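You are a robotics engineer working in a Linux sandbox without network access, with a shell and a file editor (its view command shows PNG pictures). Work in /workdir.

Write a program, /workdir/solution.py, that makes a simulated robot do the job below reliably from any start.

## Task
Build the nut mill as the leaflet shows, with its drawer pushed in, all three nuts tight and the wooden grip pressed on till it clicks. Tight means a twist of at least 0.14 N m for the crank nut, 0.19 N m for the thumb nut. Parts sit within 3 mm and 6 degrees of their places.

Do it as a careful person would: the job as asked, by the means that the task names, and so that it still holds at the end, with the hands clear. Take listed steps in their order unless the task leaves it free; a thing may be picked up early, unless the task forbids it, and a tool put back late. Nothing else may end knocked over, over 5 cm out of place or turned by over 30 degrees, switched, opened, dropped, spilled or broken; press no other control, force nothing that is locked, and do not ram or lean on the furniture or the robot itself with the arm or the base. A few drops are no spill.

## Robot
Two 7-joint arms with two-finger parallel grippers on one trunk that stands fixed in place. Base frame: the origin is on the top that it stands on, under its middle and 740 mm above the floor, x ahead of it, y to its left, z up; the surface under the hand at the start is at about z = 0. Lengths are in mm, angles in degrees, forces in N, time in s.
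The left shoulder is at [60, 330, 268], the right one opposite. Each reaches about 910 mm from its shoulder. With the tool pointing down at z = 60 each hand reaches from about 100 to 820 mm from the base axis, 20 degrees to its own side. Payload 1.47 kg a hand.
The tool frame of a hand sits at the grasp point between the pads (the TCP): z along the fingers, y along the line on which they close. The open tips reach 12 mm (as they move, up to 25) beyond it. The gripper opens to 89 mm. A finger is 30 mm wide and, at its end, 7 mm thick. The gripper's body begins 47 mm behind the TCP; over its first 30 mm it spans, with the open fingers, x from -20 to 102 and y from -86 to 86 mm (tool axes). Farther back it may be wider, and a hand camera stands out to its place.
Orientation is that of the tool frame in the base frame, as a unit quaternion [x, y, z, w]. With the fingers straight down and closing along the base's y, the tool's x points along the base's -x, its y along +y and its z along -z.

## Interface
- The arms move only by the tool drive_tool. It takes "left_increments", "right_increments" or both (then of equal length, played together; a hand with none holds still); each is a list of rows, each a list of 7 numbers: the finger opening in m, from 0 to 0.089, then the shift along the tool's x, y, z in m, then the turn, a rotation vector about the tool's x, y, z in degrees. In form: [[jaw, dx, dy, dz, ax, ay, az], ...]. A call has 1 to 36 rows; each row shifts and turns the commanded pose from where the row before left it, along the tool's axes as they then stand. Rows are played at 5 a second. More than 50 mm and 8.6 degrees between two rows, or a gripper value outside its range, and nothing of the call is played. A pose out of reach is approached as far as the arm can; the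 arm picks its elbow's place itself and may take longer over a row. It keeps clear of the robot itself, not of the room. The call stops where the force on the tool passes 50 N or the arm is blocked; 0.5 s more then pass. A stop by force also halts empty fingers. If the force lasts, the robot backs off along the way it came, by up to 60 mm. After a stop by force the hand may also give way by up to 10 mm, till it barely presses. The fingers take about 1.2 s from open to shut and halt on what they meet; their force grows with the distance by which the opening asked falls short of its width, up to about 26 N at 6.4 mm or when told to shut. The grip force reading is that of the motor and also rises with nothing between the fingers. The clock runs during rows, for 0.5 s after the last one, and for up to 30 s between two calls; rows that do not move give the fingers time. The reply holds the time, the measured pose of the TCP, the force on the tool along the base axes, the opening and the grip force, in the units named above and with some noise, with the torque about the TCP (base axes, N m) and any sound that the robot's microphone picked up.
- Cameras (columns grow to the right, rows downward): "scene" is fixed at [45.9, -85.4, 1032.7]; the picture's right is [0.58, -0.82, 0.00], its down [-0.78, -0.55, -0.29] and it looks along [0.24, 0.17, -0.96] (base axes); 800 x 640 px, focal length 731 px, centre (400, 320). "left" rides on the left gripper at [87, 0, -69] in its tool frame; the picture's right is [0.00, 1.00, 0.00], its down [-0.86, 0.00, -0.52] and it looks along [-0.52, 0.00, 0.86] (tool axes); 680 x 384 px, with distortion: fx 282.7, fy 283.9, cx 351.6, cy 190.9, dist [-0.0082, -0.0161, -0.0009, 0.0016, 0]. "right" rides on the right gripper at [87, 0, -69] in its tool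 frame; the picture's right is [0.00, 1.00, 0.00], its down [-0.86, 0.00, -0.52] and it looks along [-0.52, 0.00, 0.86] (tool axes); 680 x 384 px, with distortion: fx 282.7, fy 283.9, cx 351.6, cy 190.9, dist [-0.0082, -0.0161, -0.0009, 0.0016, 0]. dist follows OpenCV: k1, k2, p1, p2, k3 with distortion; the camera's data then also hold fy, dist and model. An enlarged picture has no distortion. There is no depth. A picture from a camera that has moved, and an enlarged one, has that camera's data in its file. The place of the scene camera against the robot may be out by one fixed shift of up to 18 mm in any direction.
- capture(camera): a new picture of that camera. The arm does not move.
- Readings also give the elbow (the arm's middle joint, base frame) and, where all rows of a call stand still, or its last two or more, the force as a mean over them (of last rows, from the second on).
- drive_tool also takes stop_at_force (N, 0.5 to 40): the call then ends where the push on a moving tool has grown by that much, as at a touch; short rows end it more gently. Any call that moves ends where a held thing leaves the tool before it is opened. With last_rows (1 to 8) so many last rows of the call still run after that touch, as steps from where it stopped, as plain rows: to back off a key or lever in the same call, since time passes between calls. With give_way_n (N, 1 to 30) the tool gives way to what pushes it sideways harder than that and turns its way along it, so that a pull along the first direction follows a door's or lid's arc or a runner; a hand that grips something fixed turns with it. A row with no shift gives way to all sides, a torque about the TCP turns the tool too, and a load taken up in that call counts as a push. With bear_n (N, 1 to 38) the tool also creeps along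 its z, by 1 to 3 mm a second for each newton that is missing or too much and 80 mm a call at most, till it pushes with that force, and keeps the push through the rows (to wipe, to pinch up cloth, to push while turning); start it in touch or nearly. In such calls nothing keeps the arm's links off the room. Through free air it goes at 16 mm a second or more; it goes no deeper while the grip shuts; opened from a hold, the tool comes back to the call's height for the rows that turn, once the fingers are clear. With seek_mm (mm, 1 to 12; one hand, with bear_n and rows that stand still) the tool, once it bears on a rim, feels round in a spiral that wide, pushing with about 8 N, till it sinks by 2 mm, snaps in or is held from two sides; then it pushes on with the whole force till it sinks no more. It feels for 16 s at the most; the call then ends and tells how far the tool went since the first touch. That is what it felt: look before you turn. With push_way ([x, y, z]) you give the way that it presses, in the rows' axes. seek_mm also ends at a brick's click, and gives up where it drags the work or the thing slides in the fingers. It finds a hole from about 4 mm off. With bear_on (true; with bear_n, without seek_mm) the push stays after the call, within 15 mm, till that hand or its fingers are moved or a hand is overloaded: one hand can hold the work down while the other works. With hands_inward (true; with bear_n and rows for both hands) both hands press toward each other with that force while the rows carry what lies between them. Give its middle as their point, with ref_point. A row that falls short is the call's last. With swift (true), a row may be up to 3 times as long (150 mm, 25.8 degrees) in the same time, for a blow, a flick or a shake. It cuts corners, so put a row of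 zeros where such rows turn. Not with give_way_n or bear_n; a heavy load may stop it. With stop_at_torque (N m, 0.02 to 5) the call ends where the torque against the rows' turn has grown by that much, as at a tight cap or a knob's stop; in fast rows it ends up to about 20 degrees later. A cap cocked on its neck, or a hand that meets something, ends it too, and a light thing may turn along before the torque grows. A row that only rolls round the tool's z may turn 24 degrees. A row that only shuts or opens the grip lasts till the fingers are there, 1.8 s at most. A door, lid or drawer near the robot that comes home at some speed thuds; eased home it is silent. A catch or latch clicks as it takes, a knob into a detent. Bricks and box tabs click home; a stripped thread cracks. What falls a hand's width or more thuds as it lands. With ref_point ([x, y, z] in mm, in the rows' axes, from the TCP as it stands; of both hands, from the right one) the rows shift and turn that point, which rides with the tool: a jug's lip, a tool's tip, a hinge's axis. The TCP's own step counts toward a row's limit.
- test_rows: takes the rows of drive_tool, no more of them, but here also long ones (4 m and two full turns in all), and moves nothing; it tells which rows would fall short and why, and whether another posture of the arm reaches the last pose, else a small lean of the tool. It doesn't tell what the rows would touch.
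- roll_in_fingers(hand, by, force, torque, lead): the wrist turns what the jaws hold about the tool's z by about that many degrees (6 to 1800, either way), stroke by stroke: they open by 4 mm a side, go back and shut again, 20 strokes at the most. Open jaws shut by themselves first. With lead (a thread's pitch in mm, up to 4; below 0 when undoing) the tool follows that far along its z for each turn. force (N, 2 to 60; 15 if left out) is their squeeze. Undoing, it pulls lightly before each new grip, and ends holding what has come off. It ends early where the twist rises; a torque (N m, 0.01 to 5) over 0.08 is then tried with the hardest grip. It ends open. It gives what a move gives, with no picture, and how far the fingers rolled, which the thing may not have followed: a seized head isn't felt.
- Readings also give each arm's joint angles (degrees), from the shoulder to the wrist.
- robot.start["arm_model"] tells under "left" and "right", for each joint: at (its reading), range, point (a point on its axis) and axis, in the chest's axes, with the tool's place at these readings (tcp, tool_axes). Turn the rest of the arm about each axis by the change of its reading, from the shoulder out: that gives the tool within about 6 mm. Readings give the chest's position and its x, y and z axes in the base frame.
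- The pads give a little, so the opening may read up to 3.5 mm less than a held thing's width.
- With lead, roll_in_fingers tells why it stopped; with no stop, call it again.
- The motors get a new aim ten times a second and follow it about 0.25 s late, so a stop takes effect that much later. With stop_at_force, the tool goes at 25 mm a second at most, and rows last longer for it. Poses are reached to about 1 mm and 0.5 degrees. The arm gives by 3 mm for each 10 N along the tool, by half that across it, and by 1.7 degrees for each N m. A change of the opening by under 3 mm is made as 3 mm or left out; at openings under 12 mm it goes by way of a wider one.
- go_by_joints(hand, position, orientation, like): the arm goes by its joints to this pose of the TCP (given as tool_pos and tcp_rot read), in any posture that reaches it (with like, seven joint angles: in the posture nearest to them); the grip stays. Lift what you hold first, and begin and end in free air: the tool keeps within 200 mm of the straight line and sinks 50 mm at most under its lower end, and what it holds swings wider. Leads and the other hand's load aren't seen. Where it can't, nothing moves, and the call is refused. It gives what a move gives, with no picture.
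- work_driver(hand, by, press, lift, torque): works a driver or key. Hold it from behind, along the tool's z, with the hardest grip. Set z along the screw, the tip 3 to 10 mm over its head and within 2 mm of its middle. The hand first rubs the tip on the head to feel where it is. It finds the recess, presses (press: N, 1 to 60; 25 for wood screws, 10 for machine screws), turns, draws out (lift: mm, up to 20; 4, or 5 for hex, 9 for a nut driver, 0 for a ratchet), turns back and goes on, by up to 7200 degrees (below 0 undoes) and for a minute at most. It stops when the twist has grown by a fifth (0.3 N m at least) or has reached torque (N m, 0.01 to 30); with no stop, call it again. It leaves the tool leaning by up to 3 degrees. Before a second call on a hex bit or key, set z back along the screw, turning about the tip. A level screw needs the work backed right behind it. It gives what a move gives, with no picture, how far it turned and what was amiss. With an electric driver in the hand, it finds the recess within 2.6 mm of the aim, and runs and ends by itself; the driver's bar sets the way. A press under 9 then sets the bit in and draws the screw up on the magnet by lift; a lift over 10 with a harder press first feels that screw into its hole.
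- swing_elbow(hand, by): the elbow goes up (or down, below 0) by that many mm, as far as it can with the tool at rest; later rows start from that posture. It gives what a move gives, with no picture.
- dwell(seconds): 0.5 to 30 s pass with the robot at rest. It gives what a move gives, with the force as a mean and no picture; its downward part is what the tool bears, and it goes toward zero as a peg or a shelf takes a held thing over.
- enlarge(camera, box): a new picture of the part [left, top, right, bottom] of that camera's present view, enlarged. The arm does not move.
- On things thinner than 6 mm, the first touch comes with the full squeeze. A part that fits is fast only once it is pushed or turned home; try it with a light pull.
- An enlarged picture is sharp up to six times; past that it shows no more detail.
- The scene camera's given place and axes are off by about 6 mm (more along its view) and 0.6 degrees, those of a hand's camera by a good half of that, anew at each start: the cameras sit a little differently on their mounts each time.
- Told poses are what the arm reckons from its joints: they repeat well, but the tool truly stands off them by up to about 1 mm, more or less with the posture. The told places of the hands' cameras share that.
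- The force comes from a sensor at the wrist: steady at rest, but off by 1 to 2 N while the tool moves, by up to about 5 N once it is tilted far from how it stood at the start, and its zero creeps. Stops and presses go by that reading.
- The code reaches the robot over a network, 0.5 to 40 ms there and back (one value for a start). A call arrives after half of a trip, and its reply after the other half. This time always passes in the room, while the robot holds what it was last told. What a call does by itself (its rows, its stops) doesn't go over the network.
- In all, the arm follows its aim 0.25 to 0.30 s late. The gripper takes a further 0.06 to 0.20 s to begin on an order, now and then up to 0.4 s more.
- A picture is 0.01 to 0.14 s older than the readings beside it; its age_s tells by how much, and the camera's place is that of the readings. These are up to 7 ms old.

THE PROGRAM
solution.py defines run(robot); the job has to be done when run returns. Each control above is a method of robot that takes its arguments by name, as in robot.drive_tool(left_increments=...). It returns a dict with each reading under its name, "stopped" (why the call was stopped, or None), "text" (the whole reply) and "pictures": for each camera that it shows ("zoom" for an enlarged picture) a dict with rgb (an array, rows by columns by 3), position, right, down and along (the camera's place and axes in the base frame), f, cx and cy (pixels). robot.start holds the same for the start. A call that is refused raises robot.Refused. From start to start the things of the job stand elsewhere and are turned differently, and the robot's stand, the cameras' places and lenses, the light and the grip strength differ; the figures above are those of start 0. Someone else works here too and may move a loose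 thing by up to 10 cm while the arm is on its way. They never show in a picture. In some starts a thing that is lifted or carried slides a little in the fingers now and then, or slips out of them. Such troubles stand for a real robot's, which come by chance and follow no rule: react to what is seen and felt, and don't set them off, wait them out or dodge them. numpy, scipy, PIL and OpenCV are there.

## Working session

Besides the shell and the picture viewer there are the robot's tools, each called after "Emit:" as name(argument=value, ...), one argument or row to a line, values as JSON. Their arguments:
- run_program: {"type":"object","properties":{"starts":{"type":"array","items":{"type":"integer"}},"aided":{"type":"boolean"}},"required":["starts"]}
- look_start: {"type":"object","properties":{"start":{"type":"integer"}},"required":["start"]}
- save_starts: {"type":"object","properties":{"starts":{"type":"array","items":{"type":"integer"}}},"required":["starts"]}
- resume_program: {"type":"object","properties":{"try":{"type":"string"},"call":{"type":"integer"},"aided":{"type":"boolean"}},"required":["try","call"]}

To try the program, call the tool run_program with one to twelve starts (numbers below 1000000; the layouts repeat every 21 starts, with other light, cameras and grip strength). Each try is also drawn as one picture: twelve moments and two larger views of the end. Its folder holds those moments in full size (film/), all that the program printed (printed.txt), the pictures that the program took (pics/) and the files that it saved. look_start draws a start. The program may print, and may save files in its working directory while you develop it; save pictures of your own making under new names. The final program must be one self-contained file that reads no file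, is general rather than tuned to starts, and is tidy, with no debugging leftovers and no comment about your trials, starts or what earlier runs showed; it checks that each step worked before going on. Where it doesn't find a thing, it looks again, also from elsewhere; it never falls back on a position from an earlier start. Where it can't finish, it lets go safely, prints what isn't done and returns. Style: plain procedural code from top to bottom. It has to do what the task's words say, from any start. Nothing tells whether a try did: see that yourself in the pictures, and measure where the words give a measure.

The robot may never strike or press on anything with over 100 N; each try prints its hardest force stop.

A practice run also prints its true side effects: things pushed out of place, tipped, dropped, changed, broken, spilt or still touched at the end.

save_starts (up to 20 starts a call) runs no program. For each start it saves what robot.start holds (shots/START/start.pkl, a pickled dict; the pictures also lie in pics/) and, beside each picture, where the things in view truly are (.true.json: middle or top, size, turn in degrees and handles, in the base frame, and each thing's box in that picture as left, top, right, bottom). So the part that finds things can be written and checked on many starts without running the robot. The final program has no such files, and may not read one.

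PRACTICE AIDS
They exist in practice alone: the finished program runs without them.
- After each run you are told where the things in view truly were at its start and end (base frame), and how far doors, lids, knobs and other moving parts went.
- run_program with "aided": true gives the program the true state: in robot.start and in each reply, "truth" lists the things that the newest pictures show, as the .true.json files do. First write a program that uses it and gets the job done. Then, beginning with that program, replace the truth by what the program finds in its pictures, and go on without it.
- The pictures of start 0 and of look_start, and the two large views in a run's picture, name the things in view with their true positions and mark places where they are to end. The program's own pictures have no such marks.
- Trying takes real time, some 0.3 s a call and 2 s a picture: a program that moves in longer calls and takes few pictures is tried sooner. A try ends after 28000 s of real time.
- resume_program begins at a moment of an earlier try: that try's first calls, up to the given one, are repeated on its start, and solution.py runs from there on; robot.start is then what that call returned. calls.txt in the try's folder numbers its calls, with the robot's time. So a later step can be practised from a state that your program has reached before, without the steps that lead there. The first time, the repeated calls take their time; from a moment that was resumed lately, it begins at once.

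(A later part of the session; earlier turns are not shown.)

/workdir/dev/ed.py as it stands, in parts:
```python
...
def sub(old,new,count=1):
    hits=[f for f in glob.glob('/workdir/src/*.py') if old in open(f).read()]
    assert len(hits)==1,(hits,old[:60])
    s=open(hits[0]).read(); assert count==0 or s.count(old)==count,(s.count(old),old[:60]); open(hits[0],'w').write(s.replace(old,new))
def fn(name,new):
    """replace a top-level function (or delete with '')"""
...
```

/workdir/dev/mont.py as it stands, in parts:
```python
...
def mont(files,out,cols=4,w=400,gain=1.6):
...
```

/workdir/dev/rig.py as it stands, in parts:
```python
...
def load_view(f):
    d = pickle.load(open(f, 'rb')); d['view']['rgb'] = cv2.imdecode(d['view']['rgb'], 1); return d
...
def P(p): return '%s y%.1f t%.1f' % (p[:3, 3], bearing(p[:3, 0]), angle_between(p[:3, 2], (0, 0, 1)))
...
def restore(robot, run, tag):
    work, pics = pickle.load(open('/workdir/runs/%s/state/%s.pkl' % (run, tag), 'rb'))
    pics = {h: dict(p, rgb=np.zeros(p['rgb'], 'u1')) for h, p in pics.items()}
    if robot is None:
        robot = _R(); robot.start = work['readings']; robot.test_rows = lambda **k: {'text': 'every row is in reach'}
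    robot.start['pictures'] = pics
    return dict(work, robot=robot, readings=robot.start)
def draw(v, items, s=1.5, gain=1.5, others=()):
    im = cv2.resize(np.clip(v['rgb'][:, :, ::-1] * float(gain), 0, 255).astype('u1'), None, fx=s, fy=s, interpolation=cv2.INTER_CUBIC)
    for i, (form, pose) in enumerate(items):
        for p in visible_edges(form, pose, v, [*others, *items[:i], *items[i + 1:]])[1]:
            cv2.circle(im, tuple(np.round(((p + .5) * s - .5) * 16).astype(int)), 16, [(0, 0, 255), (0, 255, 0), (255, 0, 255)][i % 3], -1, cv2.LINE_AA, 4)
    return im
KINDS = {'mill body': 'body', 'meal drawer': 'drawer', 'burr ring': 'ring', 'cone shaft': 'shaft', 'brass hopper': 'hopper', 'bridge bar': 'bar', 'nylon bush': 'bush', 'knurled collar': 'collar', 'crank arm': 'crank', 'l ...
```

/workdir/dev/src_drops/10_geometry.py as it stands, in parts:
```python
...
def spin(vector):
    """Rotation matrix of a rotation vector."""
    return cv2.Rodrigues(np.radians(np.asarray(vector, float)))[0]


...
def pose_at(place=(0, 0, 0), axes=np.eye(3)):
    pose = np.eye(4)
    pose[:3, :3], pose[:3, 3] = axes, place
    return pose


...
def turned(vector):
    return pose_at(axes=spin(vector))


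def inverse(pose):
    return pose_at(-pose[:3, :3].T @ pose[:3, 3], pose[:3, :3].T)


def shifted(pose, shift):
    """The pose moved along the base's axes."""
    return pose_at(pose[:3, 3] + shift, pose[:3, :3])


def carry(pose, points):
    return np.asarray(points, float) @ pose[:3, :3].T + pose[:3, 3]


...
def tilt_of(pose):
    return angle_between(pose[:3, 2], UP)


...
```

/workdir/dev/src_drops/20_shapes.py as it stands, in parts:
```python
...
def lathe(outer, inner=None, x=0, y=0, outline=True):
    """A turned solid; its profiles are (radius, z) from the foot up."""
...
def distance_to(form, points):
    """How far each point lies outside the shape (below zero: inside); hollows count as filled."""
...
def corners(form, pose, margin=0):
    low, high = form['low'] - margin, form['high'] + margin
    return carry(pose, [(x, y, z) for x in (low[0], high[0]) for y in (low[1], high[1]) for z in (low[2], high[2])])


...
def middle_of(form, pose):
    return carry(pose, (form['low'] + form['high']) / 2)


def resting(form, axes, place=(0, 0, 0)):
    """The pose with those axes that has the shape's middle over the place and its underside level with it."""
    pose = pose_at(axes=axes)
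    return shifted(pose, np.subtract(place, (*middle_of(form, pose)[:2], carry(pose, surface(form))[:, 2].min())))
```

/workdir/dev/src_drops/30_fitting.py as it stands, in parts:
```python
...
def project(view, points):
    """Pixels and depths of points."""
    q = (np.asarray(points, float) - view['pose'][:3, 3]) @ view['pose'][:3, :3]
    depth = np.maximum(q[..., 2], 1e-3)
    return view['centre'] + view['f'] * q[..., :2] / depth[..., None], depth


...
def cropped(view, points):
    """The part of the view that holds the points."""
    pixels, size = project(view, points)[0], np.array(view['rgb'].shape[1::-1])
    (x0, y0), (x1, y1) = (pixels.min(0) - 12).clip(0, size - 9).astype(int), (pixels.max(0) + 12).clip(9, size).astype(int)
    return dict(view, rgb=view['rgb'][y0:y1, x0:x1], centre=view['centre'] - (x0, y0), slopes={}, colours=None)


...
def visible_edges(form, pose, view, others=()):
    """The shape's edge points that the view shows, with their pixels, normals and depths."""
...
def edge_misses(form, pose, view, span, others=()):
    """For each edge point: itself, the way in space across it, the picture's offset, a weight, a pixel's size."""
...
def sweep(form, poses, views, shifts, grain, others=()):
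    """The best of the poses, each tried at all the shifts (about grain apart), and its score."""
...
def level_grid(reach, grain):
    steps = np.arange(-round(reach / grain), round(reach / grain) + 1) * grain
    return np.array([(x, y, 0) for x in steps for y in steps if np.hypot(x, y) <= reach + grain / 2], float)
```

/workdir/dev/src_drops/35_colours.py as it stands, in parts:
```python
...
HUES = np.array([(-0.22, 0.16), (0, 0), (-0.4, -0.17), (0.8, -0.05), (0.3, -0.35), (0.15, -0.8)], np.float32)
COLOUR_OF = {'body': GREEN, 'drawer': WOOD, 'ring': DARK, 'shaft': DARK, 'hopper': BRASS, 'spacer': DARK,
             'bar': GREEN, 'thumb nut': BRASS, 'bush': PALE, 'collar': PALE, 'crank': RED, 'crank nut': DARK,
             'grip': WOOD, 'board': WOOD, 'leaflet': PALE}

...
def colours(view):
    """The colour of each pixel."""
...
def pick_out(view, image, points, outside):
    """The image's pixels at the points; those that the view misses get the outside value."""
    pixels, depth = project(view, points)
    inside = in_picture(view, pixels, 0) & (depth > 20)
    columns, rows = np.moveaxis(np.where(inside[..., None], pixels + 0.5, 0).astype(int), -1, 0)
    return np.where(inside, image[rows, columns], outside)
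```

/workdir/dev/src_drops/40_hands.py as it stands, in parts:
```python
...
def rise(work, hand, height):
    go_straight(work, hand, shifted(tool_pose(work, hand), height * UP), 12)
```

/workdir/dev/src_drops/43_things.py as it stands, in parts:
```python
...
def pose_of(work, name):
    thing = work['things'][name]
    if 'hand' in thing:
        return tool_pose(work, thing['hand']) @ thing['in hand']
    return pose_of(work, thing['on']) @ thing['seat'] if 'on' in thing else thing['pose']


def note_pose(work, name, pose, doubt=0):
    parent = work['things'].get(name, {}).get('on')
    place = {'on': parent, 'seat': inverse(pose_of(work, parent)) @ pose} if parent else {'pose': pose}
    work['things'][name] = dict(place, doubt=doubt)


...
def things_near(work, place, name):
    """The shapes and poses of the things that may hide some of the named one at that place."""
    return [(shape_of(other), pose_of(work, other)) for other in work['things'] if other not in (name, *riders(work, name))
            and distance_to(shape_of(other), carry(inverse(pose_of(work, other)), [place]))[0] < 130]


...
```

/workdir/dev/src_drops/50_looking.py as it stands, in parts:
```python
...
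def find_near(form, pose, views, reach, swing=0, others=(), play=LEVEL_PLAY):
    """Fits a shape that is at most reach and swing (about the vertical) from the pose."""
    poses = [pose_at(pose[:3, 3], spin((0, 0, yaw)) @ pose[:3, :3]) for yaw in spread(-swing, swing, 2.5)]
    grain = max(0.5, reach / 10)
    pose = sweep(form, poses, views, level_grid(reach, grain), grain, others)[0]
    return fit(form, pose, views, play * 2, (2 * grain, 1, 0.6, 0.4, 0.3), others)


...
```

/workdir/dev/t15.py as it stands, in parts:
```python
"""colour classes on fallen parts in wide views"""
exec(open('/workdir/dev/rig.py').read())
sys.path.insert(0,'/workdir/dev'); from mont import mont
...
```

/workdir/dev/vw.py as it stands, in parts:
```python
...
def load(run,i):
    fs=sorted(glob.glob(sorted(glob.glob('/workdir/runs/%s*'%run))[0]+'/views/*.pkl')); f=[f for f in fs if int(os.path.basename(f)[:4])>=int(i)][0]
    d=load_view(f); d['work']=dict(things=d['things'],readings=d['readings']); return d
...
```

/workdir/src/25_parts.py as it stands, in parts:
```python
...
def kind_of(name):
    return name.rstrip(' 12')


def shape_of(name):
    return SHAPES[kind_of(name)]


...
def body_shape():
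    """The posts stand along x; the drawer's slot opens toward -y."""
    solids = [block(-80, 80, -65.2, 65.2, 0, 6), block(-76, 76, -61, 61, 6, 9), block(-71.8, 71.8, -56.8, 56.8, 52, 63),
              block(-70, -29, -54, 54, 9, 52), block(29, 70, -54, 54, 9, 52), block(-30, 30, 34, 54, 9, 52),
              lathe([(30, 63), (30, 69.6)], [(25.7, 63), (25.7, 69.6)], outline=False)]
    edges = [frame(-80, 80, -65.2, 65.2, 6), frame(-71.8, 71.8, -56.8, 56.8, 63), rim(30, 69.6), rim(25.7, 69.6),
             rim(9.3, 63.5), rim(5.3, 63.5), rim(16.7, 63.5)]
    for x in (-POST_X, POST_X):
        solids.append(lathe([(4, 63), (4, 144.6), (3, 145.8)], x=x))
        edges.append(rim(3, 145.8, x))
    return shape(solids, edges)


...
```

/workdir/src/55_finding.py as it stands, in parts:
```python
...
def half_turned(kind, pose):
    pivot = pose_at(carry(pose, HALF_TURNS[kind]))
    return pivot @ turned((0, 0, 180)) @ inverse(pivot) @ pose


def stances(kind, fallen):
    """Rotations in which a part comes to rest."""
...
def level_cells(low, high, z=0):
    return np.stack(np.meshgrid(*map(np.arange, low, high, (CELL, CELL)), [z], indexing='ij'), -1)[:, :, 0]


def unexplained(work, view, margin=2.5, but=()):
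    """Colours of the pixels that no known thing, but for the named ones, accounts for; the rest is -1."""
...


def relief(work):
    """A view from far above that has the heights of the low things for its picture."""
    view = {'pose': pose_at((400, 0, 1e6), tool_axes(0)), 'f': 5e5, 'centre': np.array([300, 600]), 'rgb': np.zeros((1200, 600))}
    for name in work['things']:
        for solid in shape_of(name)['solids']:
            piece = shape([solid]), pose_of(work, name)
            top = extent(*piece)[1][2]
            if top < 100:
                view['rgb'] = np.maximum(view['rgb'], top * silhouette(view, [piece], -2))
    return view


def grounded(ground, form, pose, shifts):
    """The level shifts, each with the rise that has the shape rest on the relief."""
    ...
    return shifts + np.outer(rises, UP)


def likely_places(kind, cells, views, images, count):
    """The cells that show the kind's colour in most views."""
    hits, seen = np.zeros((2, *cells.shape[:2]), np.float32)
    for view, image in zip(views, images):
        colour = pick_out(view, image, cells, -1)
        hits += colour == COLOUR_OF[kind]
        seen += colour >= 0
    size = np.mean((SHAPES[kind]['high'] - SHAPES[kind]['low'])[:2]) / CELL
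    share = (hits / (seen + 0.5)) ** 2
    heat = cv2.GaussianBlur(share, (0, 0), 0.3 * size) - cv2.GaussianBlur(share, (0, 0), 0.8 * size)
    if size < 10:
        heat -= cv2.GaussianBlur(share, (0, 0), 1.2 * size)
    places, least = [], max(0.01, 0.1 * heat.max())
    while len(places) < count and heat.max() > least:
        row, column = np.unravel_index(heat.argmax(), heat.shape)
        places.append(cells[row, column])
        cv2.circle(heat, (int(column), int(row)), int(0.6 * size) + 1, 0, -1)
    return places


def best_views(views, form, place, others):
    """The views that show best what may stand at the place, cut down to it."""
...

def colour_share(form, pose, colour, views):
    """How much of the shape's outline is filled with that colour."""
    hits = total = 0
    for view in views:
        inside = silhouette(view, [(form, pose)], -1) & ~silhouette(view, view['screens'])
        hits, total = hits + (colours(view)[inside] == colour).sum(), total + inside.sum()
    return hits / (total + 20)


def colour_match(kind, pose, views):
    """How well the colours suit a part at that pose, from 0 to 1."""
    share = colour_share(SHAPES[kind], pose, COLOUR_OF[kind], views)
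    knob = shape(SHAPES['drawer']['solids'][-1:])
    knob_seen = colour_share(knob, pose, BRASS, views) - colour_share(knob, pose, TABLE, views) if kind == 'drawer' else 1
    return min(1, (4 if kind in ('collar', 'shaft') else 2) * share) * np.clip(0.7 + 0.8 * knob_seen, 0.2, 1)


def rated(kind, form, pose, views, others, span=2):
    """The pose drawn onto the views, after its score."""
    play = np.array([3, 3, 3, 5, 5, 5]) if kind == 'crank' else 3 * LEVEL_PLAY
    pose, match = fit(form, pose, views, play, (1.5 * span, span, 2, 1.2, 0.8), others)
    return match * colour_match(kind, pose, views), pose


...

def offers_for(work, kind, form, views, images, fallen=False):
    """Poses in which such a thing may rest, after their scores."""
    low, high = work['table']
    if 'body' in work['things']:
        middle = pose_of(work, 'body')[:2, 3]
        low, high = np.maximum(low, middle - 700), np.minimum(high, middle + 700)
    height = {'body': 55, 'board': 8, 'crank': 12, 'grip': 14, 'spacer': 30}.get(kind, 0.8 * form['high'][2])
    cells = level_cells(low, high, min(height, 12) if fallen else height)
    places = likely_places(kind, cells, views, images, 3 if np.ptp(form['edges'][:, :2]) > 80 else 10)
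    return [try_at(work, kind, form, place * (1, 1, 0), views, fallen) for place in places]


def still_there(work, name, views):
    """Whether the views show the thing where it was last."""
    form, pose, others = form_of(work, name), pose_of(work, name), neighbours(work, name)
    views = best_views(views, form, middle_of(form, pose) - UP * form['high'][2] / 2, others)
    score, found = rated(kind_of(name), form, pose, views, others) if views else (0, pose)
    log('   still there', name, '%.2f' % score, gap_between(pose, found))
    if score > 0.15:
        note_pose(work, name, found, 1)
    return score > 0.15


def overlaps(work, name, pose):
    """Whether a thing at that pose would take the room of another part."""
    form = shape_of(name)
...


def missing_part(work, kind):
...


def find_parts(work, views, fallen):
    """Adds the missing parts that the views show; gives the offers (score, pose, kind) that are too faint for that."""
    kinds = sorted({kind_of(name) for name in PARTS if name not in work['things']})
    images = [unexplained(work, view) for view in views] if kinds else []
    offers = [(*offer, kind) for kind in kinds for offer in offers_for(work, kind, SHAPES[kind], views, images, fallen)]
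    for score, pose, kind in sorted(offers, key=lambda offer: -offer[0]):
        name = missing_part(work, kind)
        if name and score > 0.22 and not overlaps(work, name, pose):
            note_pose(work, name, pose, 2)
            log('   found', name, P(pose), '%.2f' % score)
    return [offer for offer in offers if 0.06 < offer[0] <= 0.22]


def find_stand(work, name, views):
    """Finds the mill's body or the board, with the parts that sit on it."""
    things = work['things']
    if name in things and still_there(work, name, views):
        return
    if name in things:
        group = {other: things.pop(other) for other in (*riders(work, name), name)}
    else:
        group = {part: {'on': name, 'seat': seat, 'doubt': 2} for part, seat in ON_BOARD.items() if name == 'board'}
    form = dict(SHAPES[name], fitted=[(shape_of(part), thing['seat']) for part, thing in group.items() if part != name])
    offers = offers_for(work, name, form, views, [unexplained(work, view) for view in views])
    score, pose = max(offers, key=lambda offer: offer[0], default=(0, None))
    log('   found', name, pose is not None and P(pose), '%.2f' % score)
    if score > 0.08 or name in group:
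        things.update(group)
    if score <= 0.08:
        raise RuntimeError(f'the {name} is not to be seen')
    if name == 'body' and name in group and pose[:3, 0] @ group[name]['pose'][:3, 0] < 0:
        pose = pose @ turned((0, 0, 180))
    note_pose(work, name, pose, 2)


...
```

```bash
cd /workdir; cat > /tmp/e1.py <<'EOF'
import sys; sys.path.insert(0,'/workdir/dev'); from ed import *
sub("""COLOUR_OF = {'body': GREEN, 'drawer': WOOD, 'ring': DARK, 'shaft': DARK, 'hopper': BRASS, 'spacer': DARK,
             'bar': GREEN, 'thumb nut': BRASS, 'bush': PALE, 'collar': PALE, 'crank': RED, 'crank nut': DARK,
             'grip': WOOD, 'board': WOOD, 'leaflet': PALE}""",
"""COLOURS_OF = {'body': [GREEN], 'drawer': [WOOD], 'ring': [DARK], 'shaft': [DARK, PALE], 'hopper': [BRASS], 'spacer': [DARK],
              'bar': [GREEN], 'thumb nut': [BRASS], 'bush': [PALE], 'collar': [PALE], 'crank': [RED], 'crank nut': [DARK],
              'grip': [WOOD], 'board': [WOOD]}""")
sub("hits += colour == COLOUR_OF[kind]","hits += np.isin(colour, COLOURS_OF[kind])")
sub('''def colour_share(form, pose, colour, views):
    """How much of the shape's outline is filled with that colour."""''','''def colour_share(form, pose, wanted, views):
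    """How much of the shape's outline is filled with the wanted colours."""''')
sub("hits + (colours(view)[inside] == colour).sum()","hits + np.isin(colours(view)[inside], wanted).sum()")
sub("colour_share(SHAPES[kind], pose, COLOUR_OF[kind], views)","colour_share(SHAPES[kind], pose, COLOURS_OF[kind], views)")
sub("(4 if kind in ('collar', 'shaft') else 2)","(4 if kind == 'collar' else 2)")
fn('rated','''def rated(kind, form, pose, views, others, span=2):
    """The pose drawn onto the views, after its score."""
    play = 3 * LEVEL_PLAY if kind != 'crank' and tilt_of(pose) < 1 else np.array([3, 3, 3, 5, 5, 5])
    pose, match = fit(form, pose, views, play, (1.5 * span, span, 2, 1.2, 0.8), others)
    return match * colour_match(kind, pose, views), pose
''')
fn('try_at','''def placings(form, axes, place, ground):
    """Poses all round the vertical, each with the shifts that it is to be tried at, and how far apart those are."""
    size = np.linalg.norm(np.ptp(corners(form, pose_at(axes=axes))[:, :2], axis=0))
    grain = max(1.5, size / 35)
    for yaw in range(0, 360, 8 if size > 55 else 15):
        pose, shifts = resting(form, spin((0, 0, yaw)) @ axes, place), level_grid(8 + size / 8, grain)
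        if ground:
            shifts = level_grid(8 + size / 2, grain)
            plan = middle_of(form, pose) - shifts
            shifts = grounded(ground, form, pose, shifts[distance_to(form, carry(inverse(pose), plan)) < 8])
            pose, shifts = shifted(pose, np.median(shifts, 0)), shifts - np.median(shifts, 0)
        yield pose, shifts, grain


def try_at(work, kind, form, place, views, ground=None):
    """The poses near the place in which the thing suits the views, after their scores; with a relief, as it may have fallen."""
    others = things_near(work, place, None)
    views, offers = best_views(views, form, place, others), []
    for axes in stances(kind, bool(ground)) if views else ():
        count = 1 if kind in (*ROUND, 'shaft') and abs(axes[2, 2]) > 0.999 else 23 if kind in ('body', 'bar') else None
        (pose, _), grain = max(((sweep(form, [pose], views[:2], shifts, grain, others), grain)
                                for pose, shifts, grain in islice(placings(form, axes, place, ground), count)), key=lambda found: found[0][1])
        offers.append(rated(kind, form, pose, views, others, 2 * grain))
        if kind in HALF_TURNS:
            offers.append(rated(kind, form, half_turned(kind, offers[-1][1]), views, others))
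        if kind in ('body', 'board'):
            offers += [rated(kind, form, find_near(form, pose, views, 26, 5, others)[0], views, others) for _, pose in offers]
    return offers
''')
fn('offers_for','''def cells_to_search(work, height):
    low, high = work['table']
    if 'body' in work['things']:
        middle = pose_of(work, 'body')[:2, 3]
        low, high = np.maximum(low, middle - 700), np.minimum(high, middle + 700)
    return level_cells(low, high, height)


def best_of(offers):
    return max(offers, key=lambda offer: offer[0], default=(0, None))


def offers_for(work, kind, form, views, images):
    """Poses in which such a thing may stand on the table, after their scores."""
    height = {'body': 55, 'board': 8, 'crank': 12, 'grip': 14, 'spacer': 30}.get(kind, 0.8 * form['high'][2])
    places = likely_places(kind, cells_to_search(work, height), views, images, 3 if np.ptp(form['edges'][:, :2]) > 80 else 10)
    return [best_of(try_at(work, kind, form, place * (1, 1, 0), views)) for place in places]


def offers_for_fallen(work, kind, views):
    """Poses in which such a part may lie, on the table or on other things, after their scores."""
    ground, cells, form = relief(work), cells_to_search(work, 8), SHAPES[kind]
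    cells[..., 2] += pick_out(ground, ground['rgb'], cells, 0)
    bare = [name for name in ('body', 'board', 'bar', 'drawer') if COLOURS_OF[name] != COLOURS_OF[kind]]
    images = [unexplained(work, view, but=bare) for view in views]
    places = likely_places(kind, cells, views, images, 4 if np.ptp(form['edges'][:, :2]) > 80 else 10)
    return [best_of(try_at(work, kind, form, place - 8 * UP, views, ground)) for place in places]
''')
fn('find_parts','''def find_parts(work, views):
    """Adds the parts that stand plainly in the views."""
    images = [unexplained(work, view) for view in views]
    kinds = sorted({kind_of(name) for name in PARTS if name not in work['things']})
    offers = [(*offer, kind) for kind in kinds for offer in offers_for(work, kind, SHAPES[kind], views, images)]
    for score, pose, kind in sorted(offers, key=lambda offer: -offer[0]):
        name = missing_part(work, kind)
        if name and score > 0.22 and not overlaps(work, name, pose):
            note_pose(work, name, pose, 2)
            log('   found', name, P(pose), '%.2f' % score)
''')
sub("""    offers = offers_for(work, name, form, views, [unexplained(work, view) for view in views])
    score, pose = max(offers, key=lambda offer: offer[0], default=(0, None))
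""","""    score, pose = best_of(offers_for(work, name, form, views, [unexplained(work, view) for view in views]))
""")
EOF
python /tmp/e1.py; cat dev/ed.py | head -30
cat > dev/t16.py <<'EOF'
"""t16.py runs... : wide-view offers for dropped parts"""
exec(open('/workdir/dev/rig.py').read())
def log(*a): pass
def case(run,k):
    w=restore(None,run,'near%d'%k); b=restore(None,run,'before%d'%k); a,e=w['tour']
    V=[load_view(f)['view'] for f in sorted(glob.glob('/workdir/runs/%s/views/*w.pkl'%run)) if a<int(f[-9:-5])<=e]
    T=w['all']
    # keep only the things that truly are where they are thought to be
    th={n:t for n,t in w['things'].items()}
    b['things']=th
    for n in list(th):
        if n in PARTS and (n in w['gone'] or not any(KINDS[o['name']]==kind_of(n) and np.linalg.norm(middle_of(shape_of(n),pose_of(b,n))-o['centre'])<7 for o in T)): del th[n]
    return w,b,V
if __name__=='__main__':
  res=[]
  for s in sys.argv[1:]:
    run='042_start'+s
    for k in range(3):
        if not os.path.exists('/workdir/runs/%s/state/near%d.pkl'%(run,k)): continue
        if not restore(None,run,'near%d'%k)['near']: continue
        w,b,V=case(run,k); memo={}
        for name,o,vs in w['near']:
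            kind=kind_of(name); t=time.process_time()
            if kind not in memo: memo[kind]=sorted([x for x in offers_for_fallen(b,kind,V) if x[1] is not None],key=lambda x:-x[0])
            O=memo[kind]; E=[np.linalg.norm(middle_of(SHAPES[kind],p)-o['centre']) for _,p in O]
            i=next((i for i,e in enumerate(E) if e<14+np.ptp(SHAPES[kind]['edges'][:,:3])/8),None)
            print(s,k,'%-10s'%kind,'z%-3.0f t%-3d'%(o['centre'][2],o['tilt']),'MISS %.0f'%min(E,default=999) if i is None else 'rank %d %.2f err %.0f t%.0f'%(i,O[i][0],E[i],tilt_of(O[i][1])),'| others',['%.2f'%x[0] for j,x in enumerate(O[:4]) if j!=i],'cpu %.0f'%(time.process_time()-t),flush=True)
            res.append((run,k,name,o,vs,O,i))
    pickle.dump(res,open('/tmp/t16_%s.pkl'%sys.argv[1],'wb'))
EOF
(python dev/t16.py 43 46 47 48 > /tmp/a.txt 2>&1 &  python dev/t16.py 49 50 54 55 > /tmp/b.txt 2>&1; wait); cat /tmp/a.txt /tmp/b.txt | tr -d "'" | cut -c1-120
```

```text
import re,glob
def sub(old,new,count=1):
    hits=[f for f in glob.glob('/workdir/src/*.py') if old in open(f).read()]
    assert len(hits)==1,(hits,old[:60])
    s=open(hits[0]).read(); assert count==0 or s.count(old)==count,(s.count(old),old[:60]); open(hits[0],'w').write(s.replace(old,new))
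def fn(name,new):
    """replace a top-level function (or delete with '')"""
    hits=[f for f in glob.glob('/workdir/src/*.py') if re.search(r'^def %s\('%name,open(f).read(),re.M)]
    assert len(hits)==1,(hits,name)
    s=open(hits[0]).read(); m=re.search(r'^def %s\(.*?(?=^\S|\Z)'%name,s,re.M|re.S)
    m=re.compile(r'^def %s\([^\n]*\n(?:(?:[ \t][^\n]*)?\n)*'%name,re.M).search(s)
    new=new.strip('\n'); tail=s[m.end():]
    open(hits[0],'w').write(s[:m.start()]+(new+('\n\n\n' if tail else '\n') if new else '')+tail)
Still running in the background as job /tmp/bash_jobs.1000/ef21b169ba86 (pid 10237).
```

```bash
cd /workdir; cat /tmp/a.txt /tmp/b.txt | tr -d "'[]," | sed 's/others//; s/  */ /g' | grep -v "rank 0" | cut -c1-90; echo; cat /tmp/a.txt /tmp/b.txt | grep -c "rank 0"; cat /tmp/a.txt /tmp/b.txt | grep "rank 0" | awk '{c[$3]+=$NF; n[$3]++} END{for(k in c) printf "%s %.0f; ", k, c[k]/n[k]}'; cat /tmp/a.txt /tmp/b.txt | tr -d "'[]," | sed 's/others//; s/  */ /g' | grep "shaft" | cut -c1-70
```

```text
43 2 spacer z10 t90 MISS 48 | 0.34 0.09 0.08 0.07 cpu 28
46 1 hopper z54 t54 MISS 29 | 0.21 0.09 0.03 0.02 cpu 11
46 1 spacer z30 t0 MISS 183 | 0.31 0.22 0.16 0.15 cpu 24
46 2 spacer z10 t90 MISS 68 | 0.12 0.11 0.09 0.07 cpu 19
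47 0 drawer z28 t7 rank 1 0.29 err 2 t172 | 0.30 0.23 0.17 cpu 48
48 1 ring z17 t15 rank 4 0.11 err 5 t0 | 0.17 0.16 0.14 0.13 cpu 16
49 0 bush z10 t28 rank 1 0.20 err 3 t0 | 0.23 0.18 0.13 cpu 7
49 0 thumb nut z9 t0 rank 1 0.35 err 1 t0 | 0.54 0.23 0.02 cpu 5
49 1 spacer z10 t90 rank 1 0.41 err 1 t90 | 0.45 0.41 0.41 cpu 28
50 1 collar z77 t90 MISS 216 | 0.19 0.16 0.13 0.12 cpu 11
50 2 thumb nut z9 t0 rank 1 0.46 err 2 t0 | 0.51 cpu 0
54 2 spacer z24 t76 rank 2 0.45 err 3 t84 | 0.52 0.52 0.14 cpu 0
55 1 spacer z10 t90 rank 1 0.46 err 1 t90 | 0.61 0.46 0.29 cpu 26
55 1 bush z5 t180 MISS 195 | 0.20 0.13 0.11 0.10 cpu 7

74
spacer 14; hopper 8; shaft 42; ring 21; bush 7; thumb 4; drawer 40; crank 15; collar 9; grip 5; 43 0 shaft z71 t98 rank 0 0.29 err 2 t98 | 0.13 0.12 0.12 cpu 39
46 0 shaft z33 t79 rank 0 0.23 err 2 t81 | 0.17 0.14 0.11 cpu 50
47 0 shaft z9 t96 rank 0 0.28 err 3 t95 | 0.18 0.16 0.14 cpu 52
48 0 shaft z13 t100 rank 0 0.39 err 3 t98 | 0.38 0.20 0.15 cpu 38
49 0 shaft z18 t105 rank 0 0.34 err 2 t105 | 0.19 0.16 0.14 cpu 35
50 0 shaft z13 t100 rank 0 0.27 err 1 t98 | 0.17 0.14 0.14 cpu 35
54 0 shaft z9 t96 rank 0 0.26 err 6 t88 | 0.24 0.22 0.17 cpu 38
55 0 shaft z73 t0 rank 0 0.27 err 9 t0 | 0.22 0.17 0.17 cpu 50
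```

```bash
cd /workdir; cat > dev/t15.py <<'EOF'
"""colour classes on fallen parts in wide views"""
exec(open('/workdir/dev/t16.py').read().split("if __name__")[0])
sys.path.insert(0,'/workdir/dev'); from mont import mont
ims=[]
pal=np.array([(200,150,100),(255,255,255),(0,160,0),(0,0,255),(40,90,160),(0,220,255),(0,0,0),(128,128,128)],'u1')
for run,k,i in (('042_start43',2,0),('042_start46',1,2),('042_start46',2,2),('042_start50',1,4)):
    w,b,V=case(run,k); o=w['near'][i][1]
    for v in best_views(V,SHAPES['spacer'],np.array(o['centre'])*(1,1,0),[])[:3]:
        v=cropped(v,o['centre']+level_grid(45,10))
        ims.append(np.hstack([np.clip(v['rgb'][:,:,::-1]*1.4,0,255).astype('u1'),pal[unexplained(b,v,but=('body','board'))]]))
mont(ims,'/workdir/dev/m.png',3,420,1)
EOF
python dev/t15.py
```

```text
(no output)
```

View /workdir/dev/m.png

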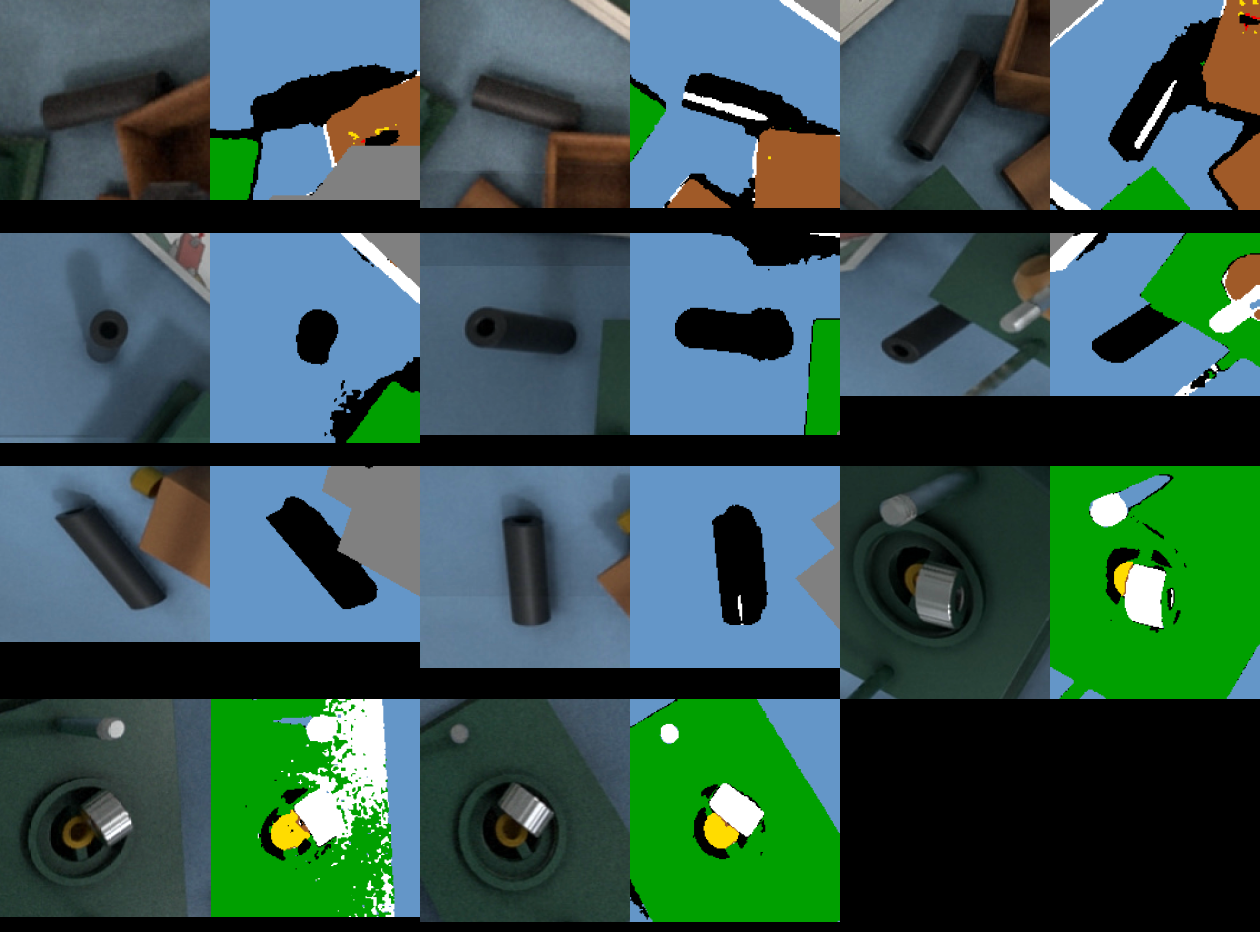

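```bash
cd /workdir; cat > /tmp/e2.py <<'EOF'
import sys; sys.path.insert(0,'/workdir/dev'); from ed import *
sub('''def likely_places(kind, cells, views, images, count):
    """The cells that show the kind's colour in most views."""''','''def likely_places(kind, cells, views, images, count, compact=False):
    """The cells that show the kind's colour in most views; if compact, in a patch no wider than its foot."""''')
sub("""    if size < 10:
        heat -=""","""    if compact and size < 10:
        heat -=""")
sub("""    places, least = [], max(0.01, 0.1 * heat.max())
    while len(places) < count and""","""    places, least = [], max(0.01, 0.1 * heat.max())
    while len(places) < (count if size < 12 else count / 3.5) and""")
sub("images, 3 if np.ptp(form['edges'][:, :2]) > 80 else 10)","images, 10, compact=True)")
fn('offers_for_fallen','''def offers_for_fallen(work, kind, views, images):
    """Poses in which such a part may lie, on the table or on other things, after their scores."""
    ground, cells = relief(work), cells_to_search(work, 8)
    places = likely_places(kind, cells, views, images, 8)
    heights = pick_out(ground, ground['rgb'], cells, 0)
    cells[..., 2] += np.where(heights > 0, heights, 1e4)
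    bare = [name for name in ('body', 'board', 'bar', 'drawer') if COLOURS_OF[name] != COLOURS_OF[kind]]
    places += likely_places(kind, cells, views, [unexplained(work, view, but=bare) for view in views], 5)
    return [best_of(try_at(work, kind, SHAPES[kind], place - 8 * UP, views, stances(kind, True), ground)) for place in places]
''')
fn('rated','''def rated(kind, form, pose, views, others, span=2, free=False):
    """The pose drawn onto the views, after its score; if free, it may also tilt and rise."""
    play = np.array([3, 3, 3, 5, 5, 5]) if free or kind == 'crank' else 3 * LEVEL_PLAY
    pose, match = fit(form, pose, views, play, (1.5 * span, span, 2, 1.2, 0.8), others)
    return match * colour_match(kind, pose, views), pose
''')
fn('try_at','''def try_at(work, kind, form, place, views, turns, ground=None):
    """For each stance, the pose near the place that suits the views best, after its score; with a relief, it lies on that."""
    others = things_near(work, place, None)
    views, offers = best_views(views, form, place, others), []
    for axes in turns if views else ():
        count = 1 if kind in (*ROUND, 'shaft') and abs(axes[2, 2]) > 0.999 else 23 if kind in ('body', 'bar') else None
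        (pose, _), grain = max(((sweep(form, [pose], views[:2], shifts, grain, others), grain)
                                for pose, shifts, grain in islice(placings(form, axes, place, ground), count)), key=lambda found: found[0][1])
        offers.append(rated(kind, form, pose, views, others, 2 * grain, bool(ground)))
        if kind in HALF_TURNS:
            offers.append(rated(kind, form, half_turned(kind, offers[-1][1]), views, others, 2, bool(ground)))
        if kind in ('body', 'board'):
            offers += [rated(kind, form, find_near(form, pose, views, 26, 5, others)[0], views, others) for _, pose in offers]
    return offers
''')
sub("place * (1, 1, 0), views)) for place in places]","place * (1, 1, 0), views, stances(kind, False))) for place in places]")
sub('''def still_there(work, name, views):''','''def pose_from_near(work, kind, place, views):
    """How such a part lies at the place, from close views, after a score."""
    form, ground, others = SHAPES[kind], relief(work), things_near(work, place, None)
    place = np.append(place[:2], min(pick_out(ground, ground['rgb'], place, 0), place[2]))
    turns = stances(kind, True) + [spin((0, tilt, 0)) for tilt in (20, 50, 72, 110, 135, 160) if kind in ROUND]
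    offers = sorted(try_at(work, kind, form, place, views, turns, ground), key=lambda offer: -offer[0])[:6]
    poses = [pose for _, pose in offers]
    if kind in ('drawer', 'crank', 'shaft', 'ring', 'thumb nut', 'crank nut', 'grip'):
        pivot = pose_at(HALF_TURNS.get(kind, (form['low'] + form['high']) / 2))
        poses += [pose @ pivot @ turned(turn) @ inverse(pivot) for pose in poses[:2] for turn in 180 * np.eye(3)]
    offers = []
    for pose in poses:
        pose, match = fit(form, pose, views, np.array([2, 2, 2, 4, 4, 4]), (3, 2, 1, 0.6, 0.4), others)
        shown = sum(len(visible_edges(form, pose, view, others)[0]) for view in views)
        offers.append((match * colour_match(kind, pose, views), shown, pose))
    score, _, pose = max(offers, key=lambda offer: offer[0] * np.sqrt(offer[1]), default=(0, 0, None))
    return score, pose


def still_there(work, name, views):''')
EOF
python /tmp/e2.py; sed -i "s/offers_for_fallen(b,kind,V)/offers_for_fallen(b,kind,V,[unexplained(b,v) for v in V])/" dev/t16.py
cat > dev/t17.py <<'EOF'
"""t17.py runs... : close examination of dropped parts"""
exec(open('/workdir/dev/t16.py').read().split("if __name__")[0])
dice=np.random.default_rng(0); res=[]
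ONLY=os.environ.get('ONLY')
for s in sys.argv[1:]:
    run='042_start'+s
    for k in range(3):
        if not os.path.exists('/workdir/runs/%s/state/near%d.pkl'%(run,k)) or not restore(None,run,'near%d'%k)['near']: continue
        w,b,V=case(run,k)
        for name,o,vs in w['near']:
            kind=kind_of(name); t=time.process_time()
            if ONLY and kind not in ONLY: continue
            N=[load_view('/workdir/runs/%s/views/%04d.pkl'%(run,i))['view'] for i in vs]
            sc,p=pose_from_near(b,kind,np.array(o['centre'])+dice.uniform(-4,4,3),N)
            e=middle_of(SHAPES[kind],p)-o['centre']; tl=tilt_of(p); dt=abs(tl-o['tilt'])
            if kind in TWO_FACED: dt=min(dt,abs(180-tl-o['tilt']))
            print(s,k,'%-9s'%kind,'z%.0f t%d'%(o['centre'][2],o['tilt']),'%.2f'%sc,e.round(),'t%.0f'%tl,'cpu %.0f'%(time.process_time()-t),'BAD'*int(dt>6 or np.linalg.norm(e)>3.5),flush=True)
            res.append((run,k,name,o,vs,sc,p))
pickle.dump(res,open('/tmp/t17_%s.pkl'%sys.argv[1],'wb'))
EOF
(timeout 560 python dev/t17.py 43 46 47 48 > /tmp/a.txt 2>&1 & timeout 560 python dev/t17.py 49 50 54 55 > /tmp/b.txt 2>&1; wait); cat /tmp/a.txt /tmp/b.txt | grep -c cpu;  cat /tmp/a.txt /tmp/b.txt | grep "BAD\|Error\|line" | cut -c1-120;  cat /tmp/a.txt /tmp/b.txt | grep -v BAD | sed 's/ nut/nut/' | awk '{s[$3]=s[$3]" "$6} END{for(k in s) print k, s[k]}'
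```

```text
88
43 1 bush      z69 t0 0.31 [2. 3. 6.] t2 cpu 6 BAD
43 2 drawer    z32 t14 0.11 [15. -3.  4.] t94 cpu 15 BAD
46 0 ring      z16 t170 0.36 [ 0.  1. -1.] t10 cpu 16 BAD
46 1 hopper    z54 t54 0.35 [ 1.  6. -3.] t59 cpu 17 BAD
46 1 drawer    z19 t180 0.12 [-8.  5.  8.] t89 cpu 10 BAD
47 0 drawer    z28 t7 0.13 [16. -3. -1.] t2 cpu 16 BAD
48 2 drawer    z19 t0 0.19 [  7. -14.  -1.] t1 cpu 10 BAD
49 2 crank nut z21 t131 0.21 [ 5. -2.  3.] t71 cpu 5 BAD
49 2 drawer    z19 t0 0.21 [ 6. -6.  2.] t89 cpu 9 BAD
50 1 collar    z77 t90 0.23 [ 2. -4.  8.] t89 cpu 8 BAD
50 2 drawer    z44 t17 0.16 [10. -1.  1.] t5 cpu 15 BAD
54 0 drawer    z19 t0 0.21 [5. 6. 7.] t93 cpu 11 BAD
54 1 spacer    z10 t90 0.01 [  6. -35.  -2.] t92 cpu 11 BAD
55 1 bush      z5 t180 0.00 [-23.   1.   4.] t92 cpu 4 BAD
55 1 drawer    z28 t159 0.26 [ 2.  2. -2.] t86 cpu 11 BAD
spacer  0.43 0.35 0.52 0.41 0.50 0.51 0.46 0.42 0.35 0.41 0.54 0.67 0.48 0.58
hopper  0.34 0.42 0.36 0.37 0.37 0.37
shaft  0.28 0.38 0.40 0.37 0.36 0.35 0.27 0.51
bush  0.55 0.36 0.60
ring  0.45 0.33 0.48 0.43 0.50 0.58
crank  0.72 0.74 0.51 0.67 0.67
thumbnut  0.50 0.53 0.52 0.50 0.54 0.50 0.48 0.50 0.64 0.64 0.59 0.40
cranknut  0.38 0.57 0.52 0.57 0.53 0.55
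collar  0.39 0.64 0.50 0.52 0.40 0.56
grip  0.56 0.53 0.47 0.44 0.56 0.61 0.50
```

```bash
cd /workdir; cat > dev/t18.py <<'EOF'
"""t18.py s:k:kind ... : draw results of t17"""
exec(open('/workdir/dev/rig.py').read())
sys.path.insert(0,'/workdir/dev'); from mont import mont
R=[r for f in glob.glob('/tmp/t17_*.pkl') for r in pickle.load(open(f,'rb'))]; ims=[]
for a in sys.argv[1:]:
    s,k,kind=a.split(':')
    for run,kk,name,o,vs,sc,p in R:
        if run.endswith(s) and kk==int(k) and kind_of(name)==kind:
            for i in vs[:2]:
                v=load_view('/workdir/runs/%s/views/%04d.pkl'%(run,i))['view']; ims.append(draw(v,[(SHAPES[kind],p)],1))
mont(ims,'/workdir/dev/m.png',4,400,385/680)
EOF
python dev/t18.py 43:2:drawer 48:2:drawer 54:0:drawer 46:1:drawer 46:0:ring 54:1:spacer '49:2:crank nut' 43:1:bush
```

```text
(no output)
```

View /workdir/dev/m.png

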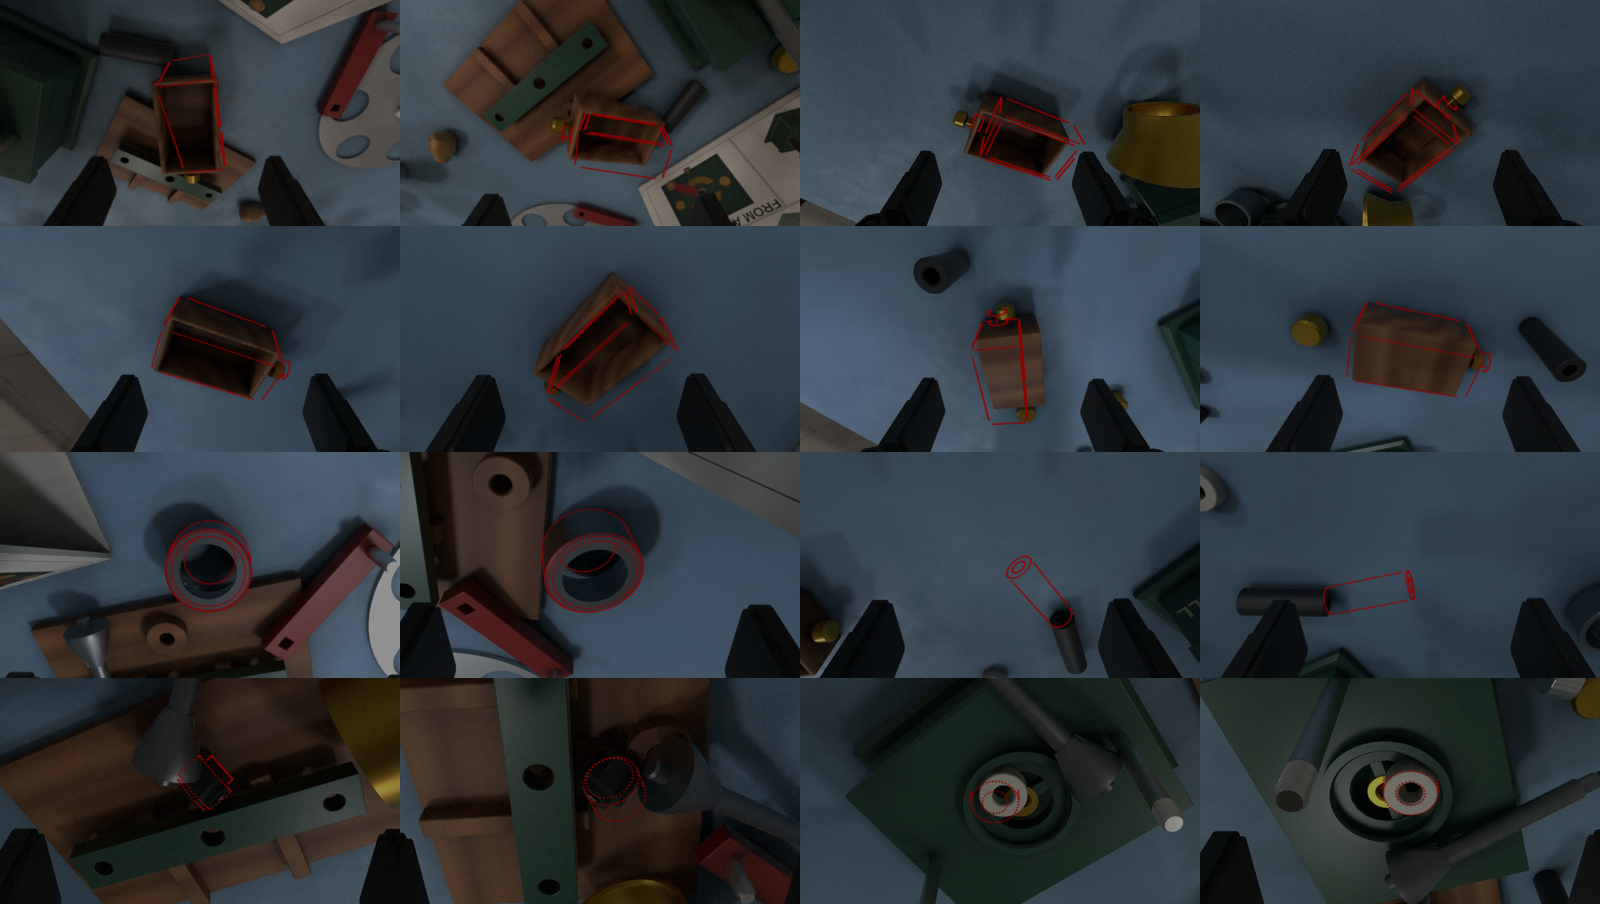

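```bash
cd /workdir; cat > /tmp/e3.py <<'EOF'
import sys; sys.path.insert(0,'/workdir/dev'); from ed import *
sub("""            plan = middle_of(form, pose) - shifts
            shifts = grounded(ground, form, pose, shifts[distance_to(form, carry(inverse(pose), plan)) < 8])
""","""            spots = carry(inverse(pose), middle_of(form, pose) - shifts)
            shifts = grounded(ground, form, pose, shifts[((spots > form['low'] - 7) & (spots < form['high'] + 7)).all(1)])
""")
sub("""    score, _, pose = max(offers, key=lambda offer: offer[0] * np.sqrt""","""    log('   near', kind, [('%.2f' % a, b, round(tilt_of(c))) for a, b, c in offers]); work['offers'] = offers
    score, _, pose = max(offers, key=lambda offer: offer[0] * np.sqrt""")
sub("lathe([(30, 63), (30, 69.6)], [(25.7, 63), (25.7, 69.6)], outline=False)]","lathe([(30, 63), (30, 69.6)], [(25.7, 63), (25.7, 69.6)], outline=False)]")
sub("""            if top < 100:""","""            if top < 100 and (name != 'body' or top < 65):""")
EOF
python /tmp/e3.py
python - <<'EOF'
s=open('/workdir/dev/t17.py').read()
s=s.replace("res.append((run,k,name,o,vs,sc,p))","res.append((run,k,name,o,vs,sc,p)); ALL.append((run,k,name,o,b['offers']))").replace("res=[]","res=[]; ALL=[]")+"pickle.dump(ALL,open('/tmp/o17_%s.pkl'%sys.argv[1],'wb'))\n"
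open('/workdir/dev/t17.py','w').write(s)
EOF
export ONLY='drawer ring thumb nut crank nut grip crank'
(timeout 560 python dev/t17.py 43 46 47 48 > /tmp/a.txt 2>&1 & timeout 560 python dev/t17.py 49 50 54 55 > /tmp/b.txt 2>&1; wait); cat /tmp/a.txt /tmp/b.txt | grep "BAD\|Error\|line" | cut -c1-120
cat > dev/t19.py <<'EOF'
exec(open('/workdir/dev/rig.py').read())
R=[r for f in glob.glob('/tmp/o17_*.pkl') for r in pickle.load(open(f,'rb'))]; out={}
for run,k,name,o,offers in R:
    good=[x for x in offers if abs(tilt_of(x[2])-o['tilt'])<8 and np.linalg.norm(middle_of(shape_of(name),x[2])-o['centre'])<4]; bad=[x for x in offers if abs(tilt_of(x[2])-o['tilt'])>40]
    g,b=[max(s,key=lambda x:x[0]*x[1]**.5,default=(0,0)) for s in (good,bad)]
    out.setdefault(kind_of(name),[]).append('t%d:%.2f/%d>%.2f/%d'%(o['tilt'],g[0],g[1],b[0],b[1]))
for k,v in out.items(): print(k,' '.join(v))
EOF
python dev/t19.py
```

```text
43 2 drawer    z32 t14 0.20 [ 2.  1. -0.] t7 cpu 16 BAD
46 0 ring      z16 t170 0.36 [ 0.  1. -1.] t10 cpu 21 BAD
49 2 crank nut z21 t131 0.23 [-1.  8.  6.] t130 cpu 8 BAD
thumb nut t0:0.50/400>0.30/466 t180:0.48/466>0.43/400 t180:0.50/466>0.43/400 t0:0.64/400>0.37/466 t180:0.64/466>0.60/400 t180:0.59/319>0.50/258 t180:0.40/452>0.41/386 t0:0.50/399>0.28/467 t0:0.53/400>0.31/466 t0:0.52/401>0.32/466 t180:0.50/466>0.48/399 t180:0.54/467>0.49/401
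ring t0:0.48/1069>0.30/729 t0:0.43/1069>0.27/728 t12:0.50/1069>0.33/723 t0:0.58/1070>0.33/729 t0:0.45/735>0.24/477 t170:0.42/722>0.36/1085 t15:0.40/1053>0.18/732
crank nut t131:0.00/0>0.21/336 t0:0.57/342>0.37/420 t90:0.53/288>0.26/284 t0:0.55/342>0.33/420 t180:0.40/419>0.34/340 t0:0.56/342>0.35/418 t0:0.52/342>0.28/420
grip t0:0.44/257>0.23/278 t81:0.57/316>0.16/307 t83:0.61/310>0.18/315 t86:0.50/297>0.18/315 t79:0.56/293>0.23/318 t80:0.53/317>0.19/332 t85:0.47/335>0.07/317
drawer t0:0.45/1132>0.50/760 t17:0.47/1233>0.48/817 t0:0.49/1157>0.53/776 t159:0.59/746>0.38/1130 t14:0.20/1187>0.19/1086 t180:0.62/745>0.38/1121 t7:0.40/1148>0.46/763 t0:0.44/1180>0.49/795
crank t0:0.51/666>0.53/550 t0:0.67/611>0.66/489 t0:0.67/603>0.68/484 t8:0.72/655>0.74/535 t165:0.75/537>0.61/635
```

```bash
cd /workdir; cat > /tmp/e4.py <<'EOF'
import sys; sys.path.insert(0,'/workdir/dev'); from ed import *
sub('''def pose_from_near(work, kind, place, views):''','''def own_support(form, pose, rival, views, others):
    """How far the views bear out the edges that the shape shows at that pose and not at the rival one."""
    total = 0
    for view in views:
        points, _, offset, weight, pixel = edge_misses(form, pose, view, 0.4, others)
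        gaps = cdist(project(view, points)[0], visible_edges(form, rival, view, others)[1]).min(1, initial=1e3) * pixel
        total += (weight * np.exp(-(offset / np.hypot(0.4, 0.7 * pixel)) ** 2) - 0.22)[gaps > 2].sum()
    return total


def pose_from_near(work, kind, place, views):''')
EOF
python /tmp/e4.py
cat > dev/t19.py <<'EOF'
exec(open('/workdir/dev/rig.py').read())
R=[r for f in glob.glob('/tmp/o17_*.pkl') for r in pickle.load(open(f,'rb'))]; out={}
IDS={(r[0],r[1],tuple(r[3]['centre'])):r[4] for f in glob.glob('/tmp/t17_*.pkl') for r in pickle.load(open(f,'rb'))}
for run,k,name,o,offers in R:
    good=[x for x in offers if abs(tilt_of(x[2])-o['tilt'])<8 and np.linalg.norm(middle_of(shape_of(name),x[2])-o['centre'])<4]; bad=[x for x in offers if abs(tilt_of(x[2])-o['tilt'])>40]
    if not good: continue
    g,b=[max(s,key=lambda x:x[0]*x[1]**.5) for s in (good,bad)]
    N=[load_view('/workdir/runs/%s/views/%04d.pkl'%(run,i))['view'] for i in IDS[run,k,tuple(o['centre'])]]; f=shape_of(name)
    out.setdefault(kind_of(name),[]).append('t%d:%.0f>%.0f'%(o['tilt'],own_support(f,g[2],b[2],N,()),own_support(f,b[2],g[2],N,())))
for k,v in out.items(): print(k,' '.join(v))
EOF
python dev/t19.py
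```

```text
thumb nut t0:14>-29 t180:36>-7 t180:44>-11 t0:16>-34 t180:51>-10 t180:36>-5 t180:11>-9 t0:21>-31 t0:13>-34 t0:13>-34 t180:38>-10 t180:42>-9
ring t0:90>-38 t0:81>-36 t12:152>-37 t0:149>-43 t0:76>-24 t170:41>-63 t15:86>-40
grip t0:33>-20 t81:57>-36 t83:60>-34 t86:27>-31 t79:82>-1 t80:64>-17 t85:96>-19
drawer t0:59>0 t17:98>-1 t0:45>-0 t159:2>-73 t14:-9>-36 t180:2>-84 t7:53>-2 t0:70>-2
crank nut t0:3>-25 t90:5>-8 t0:13>-24 t180:26>-0 t0:18>-26 t0:18>-22
crank t0:22>-1 t0:44>-0 t0:55>0 t8:38>-1 t165:3>-19
```

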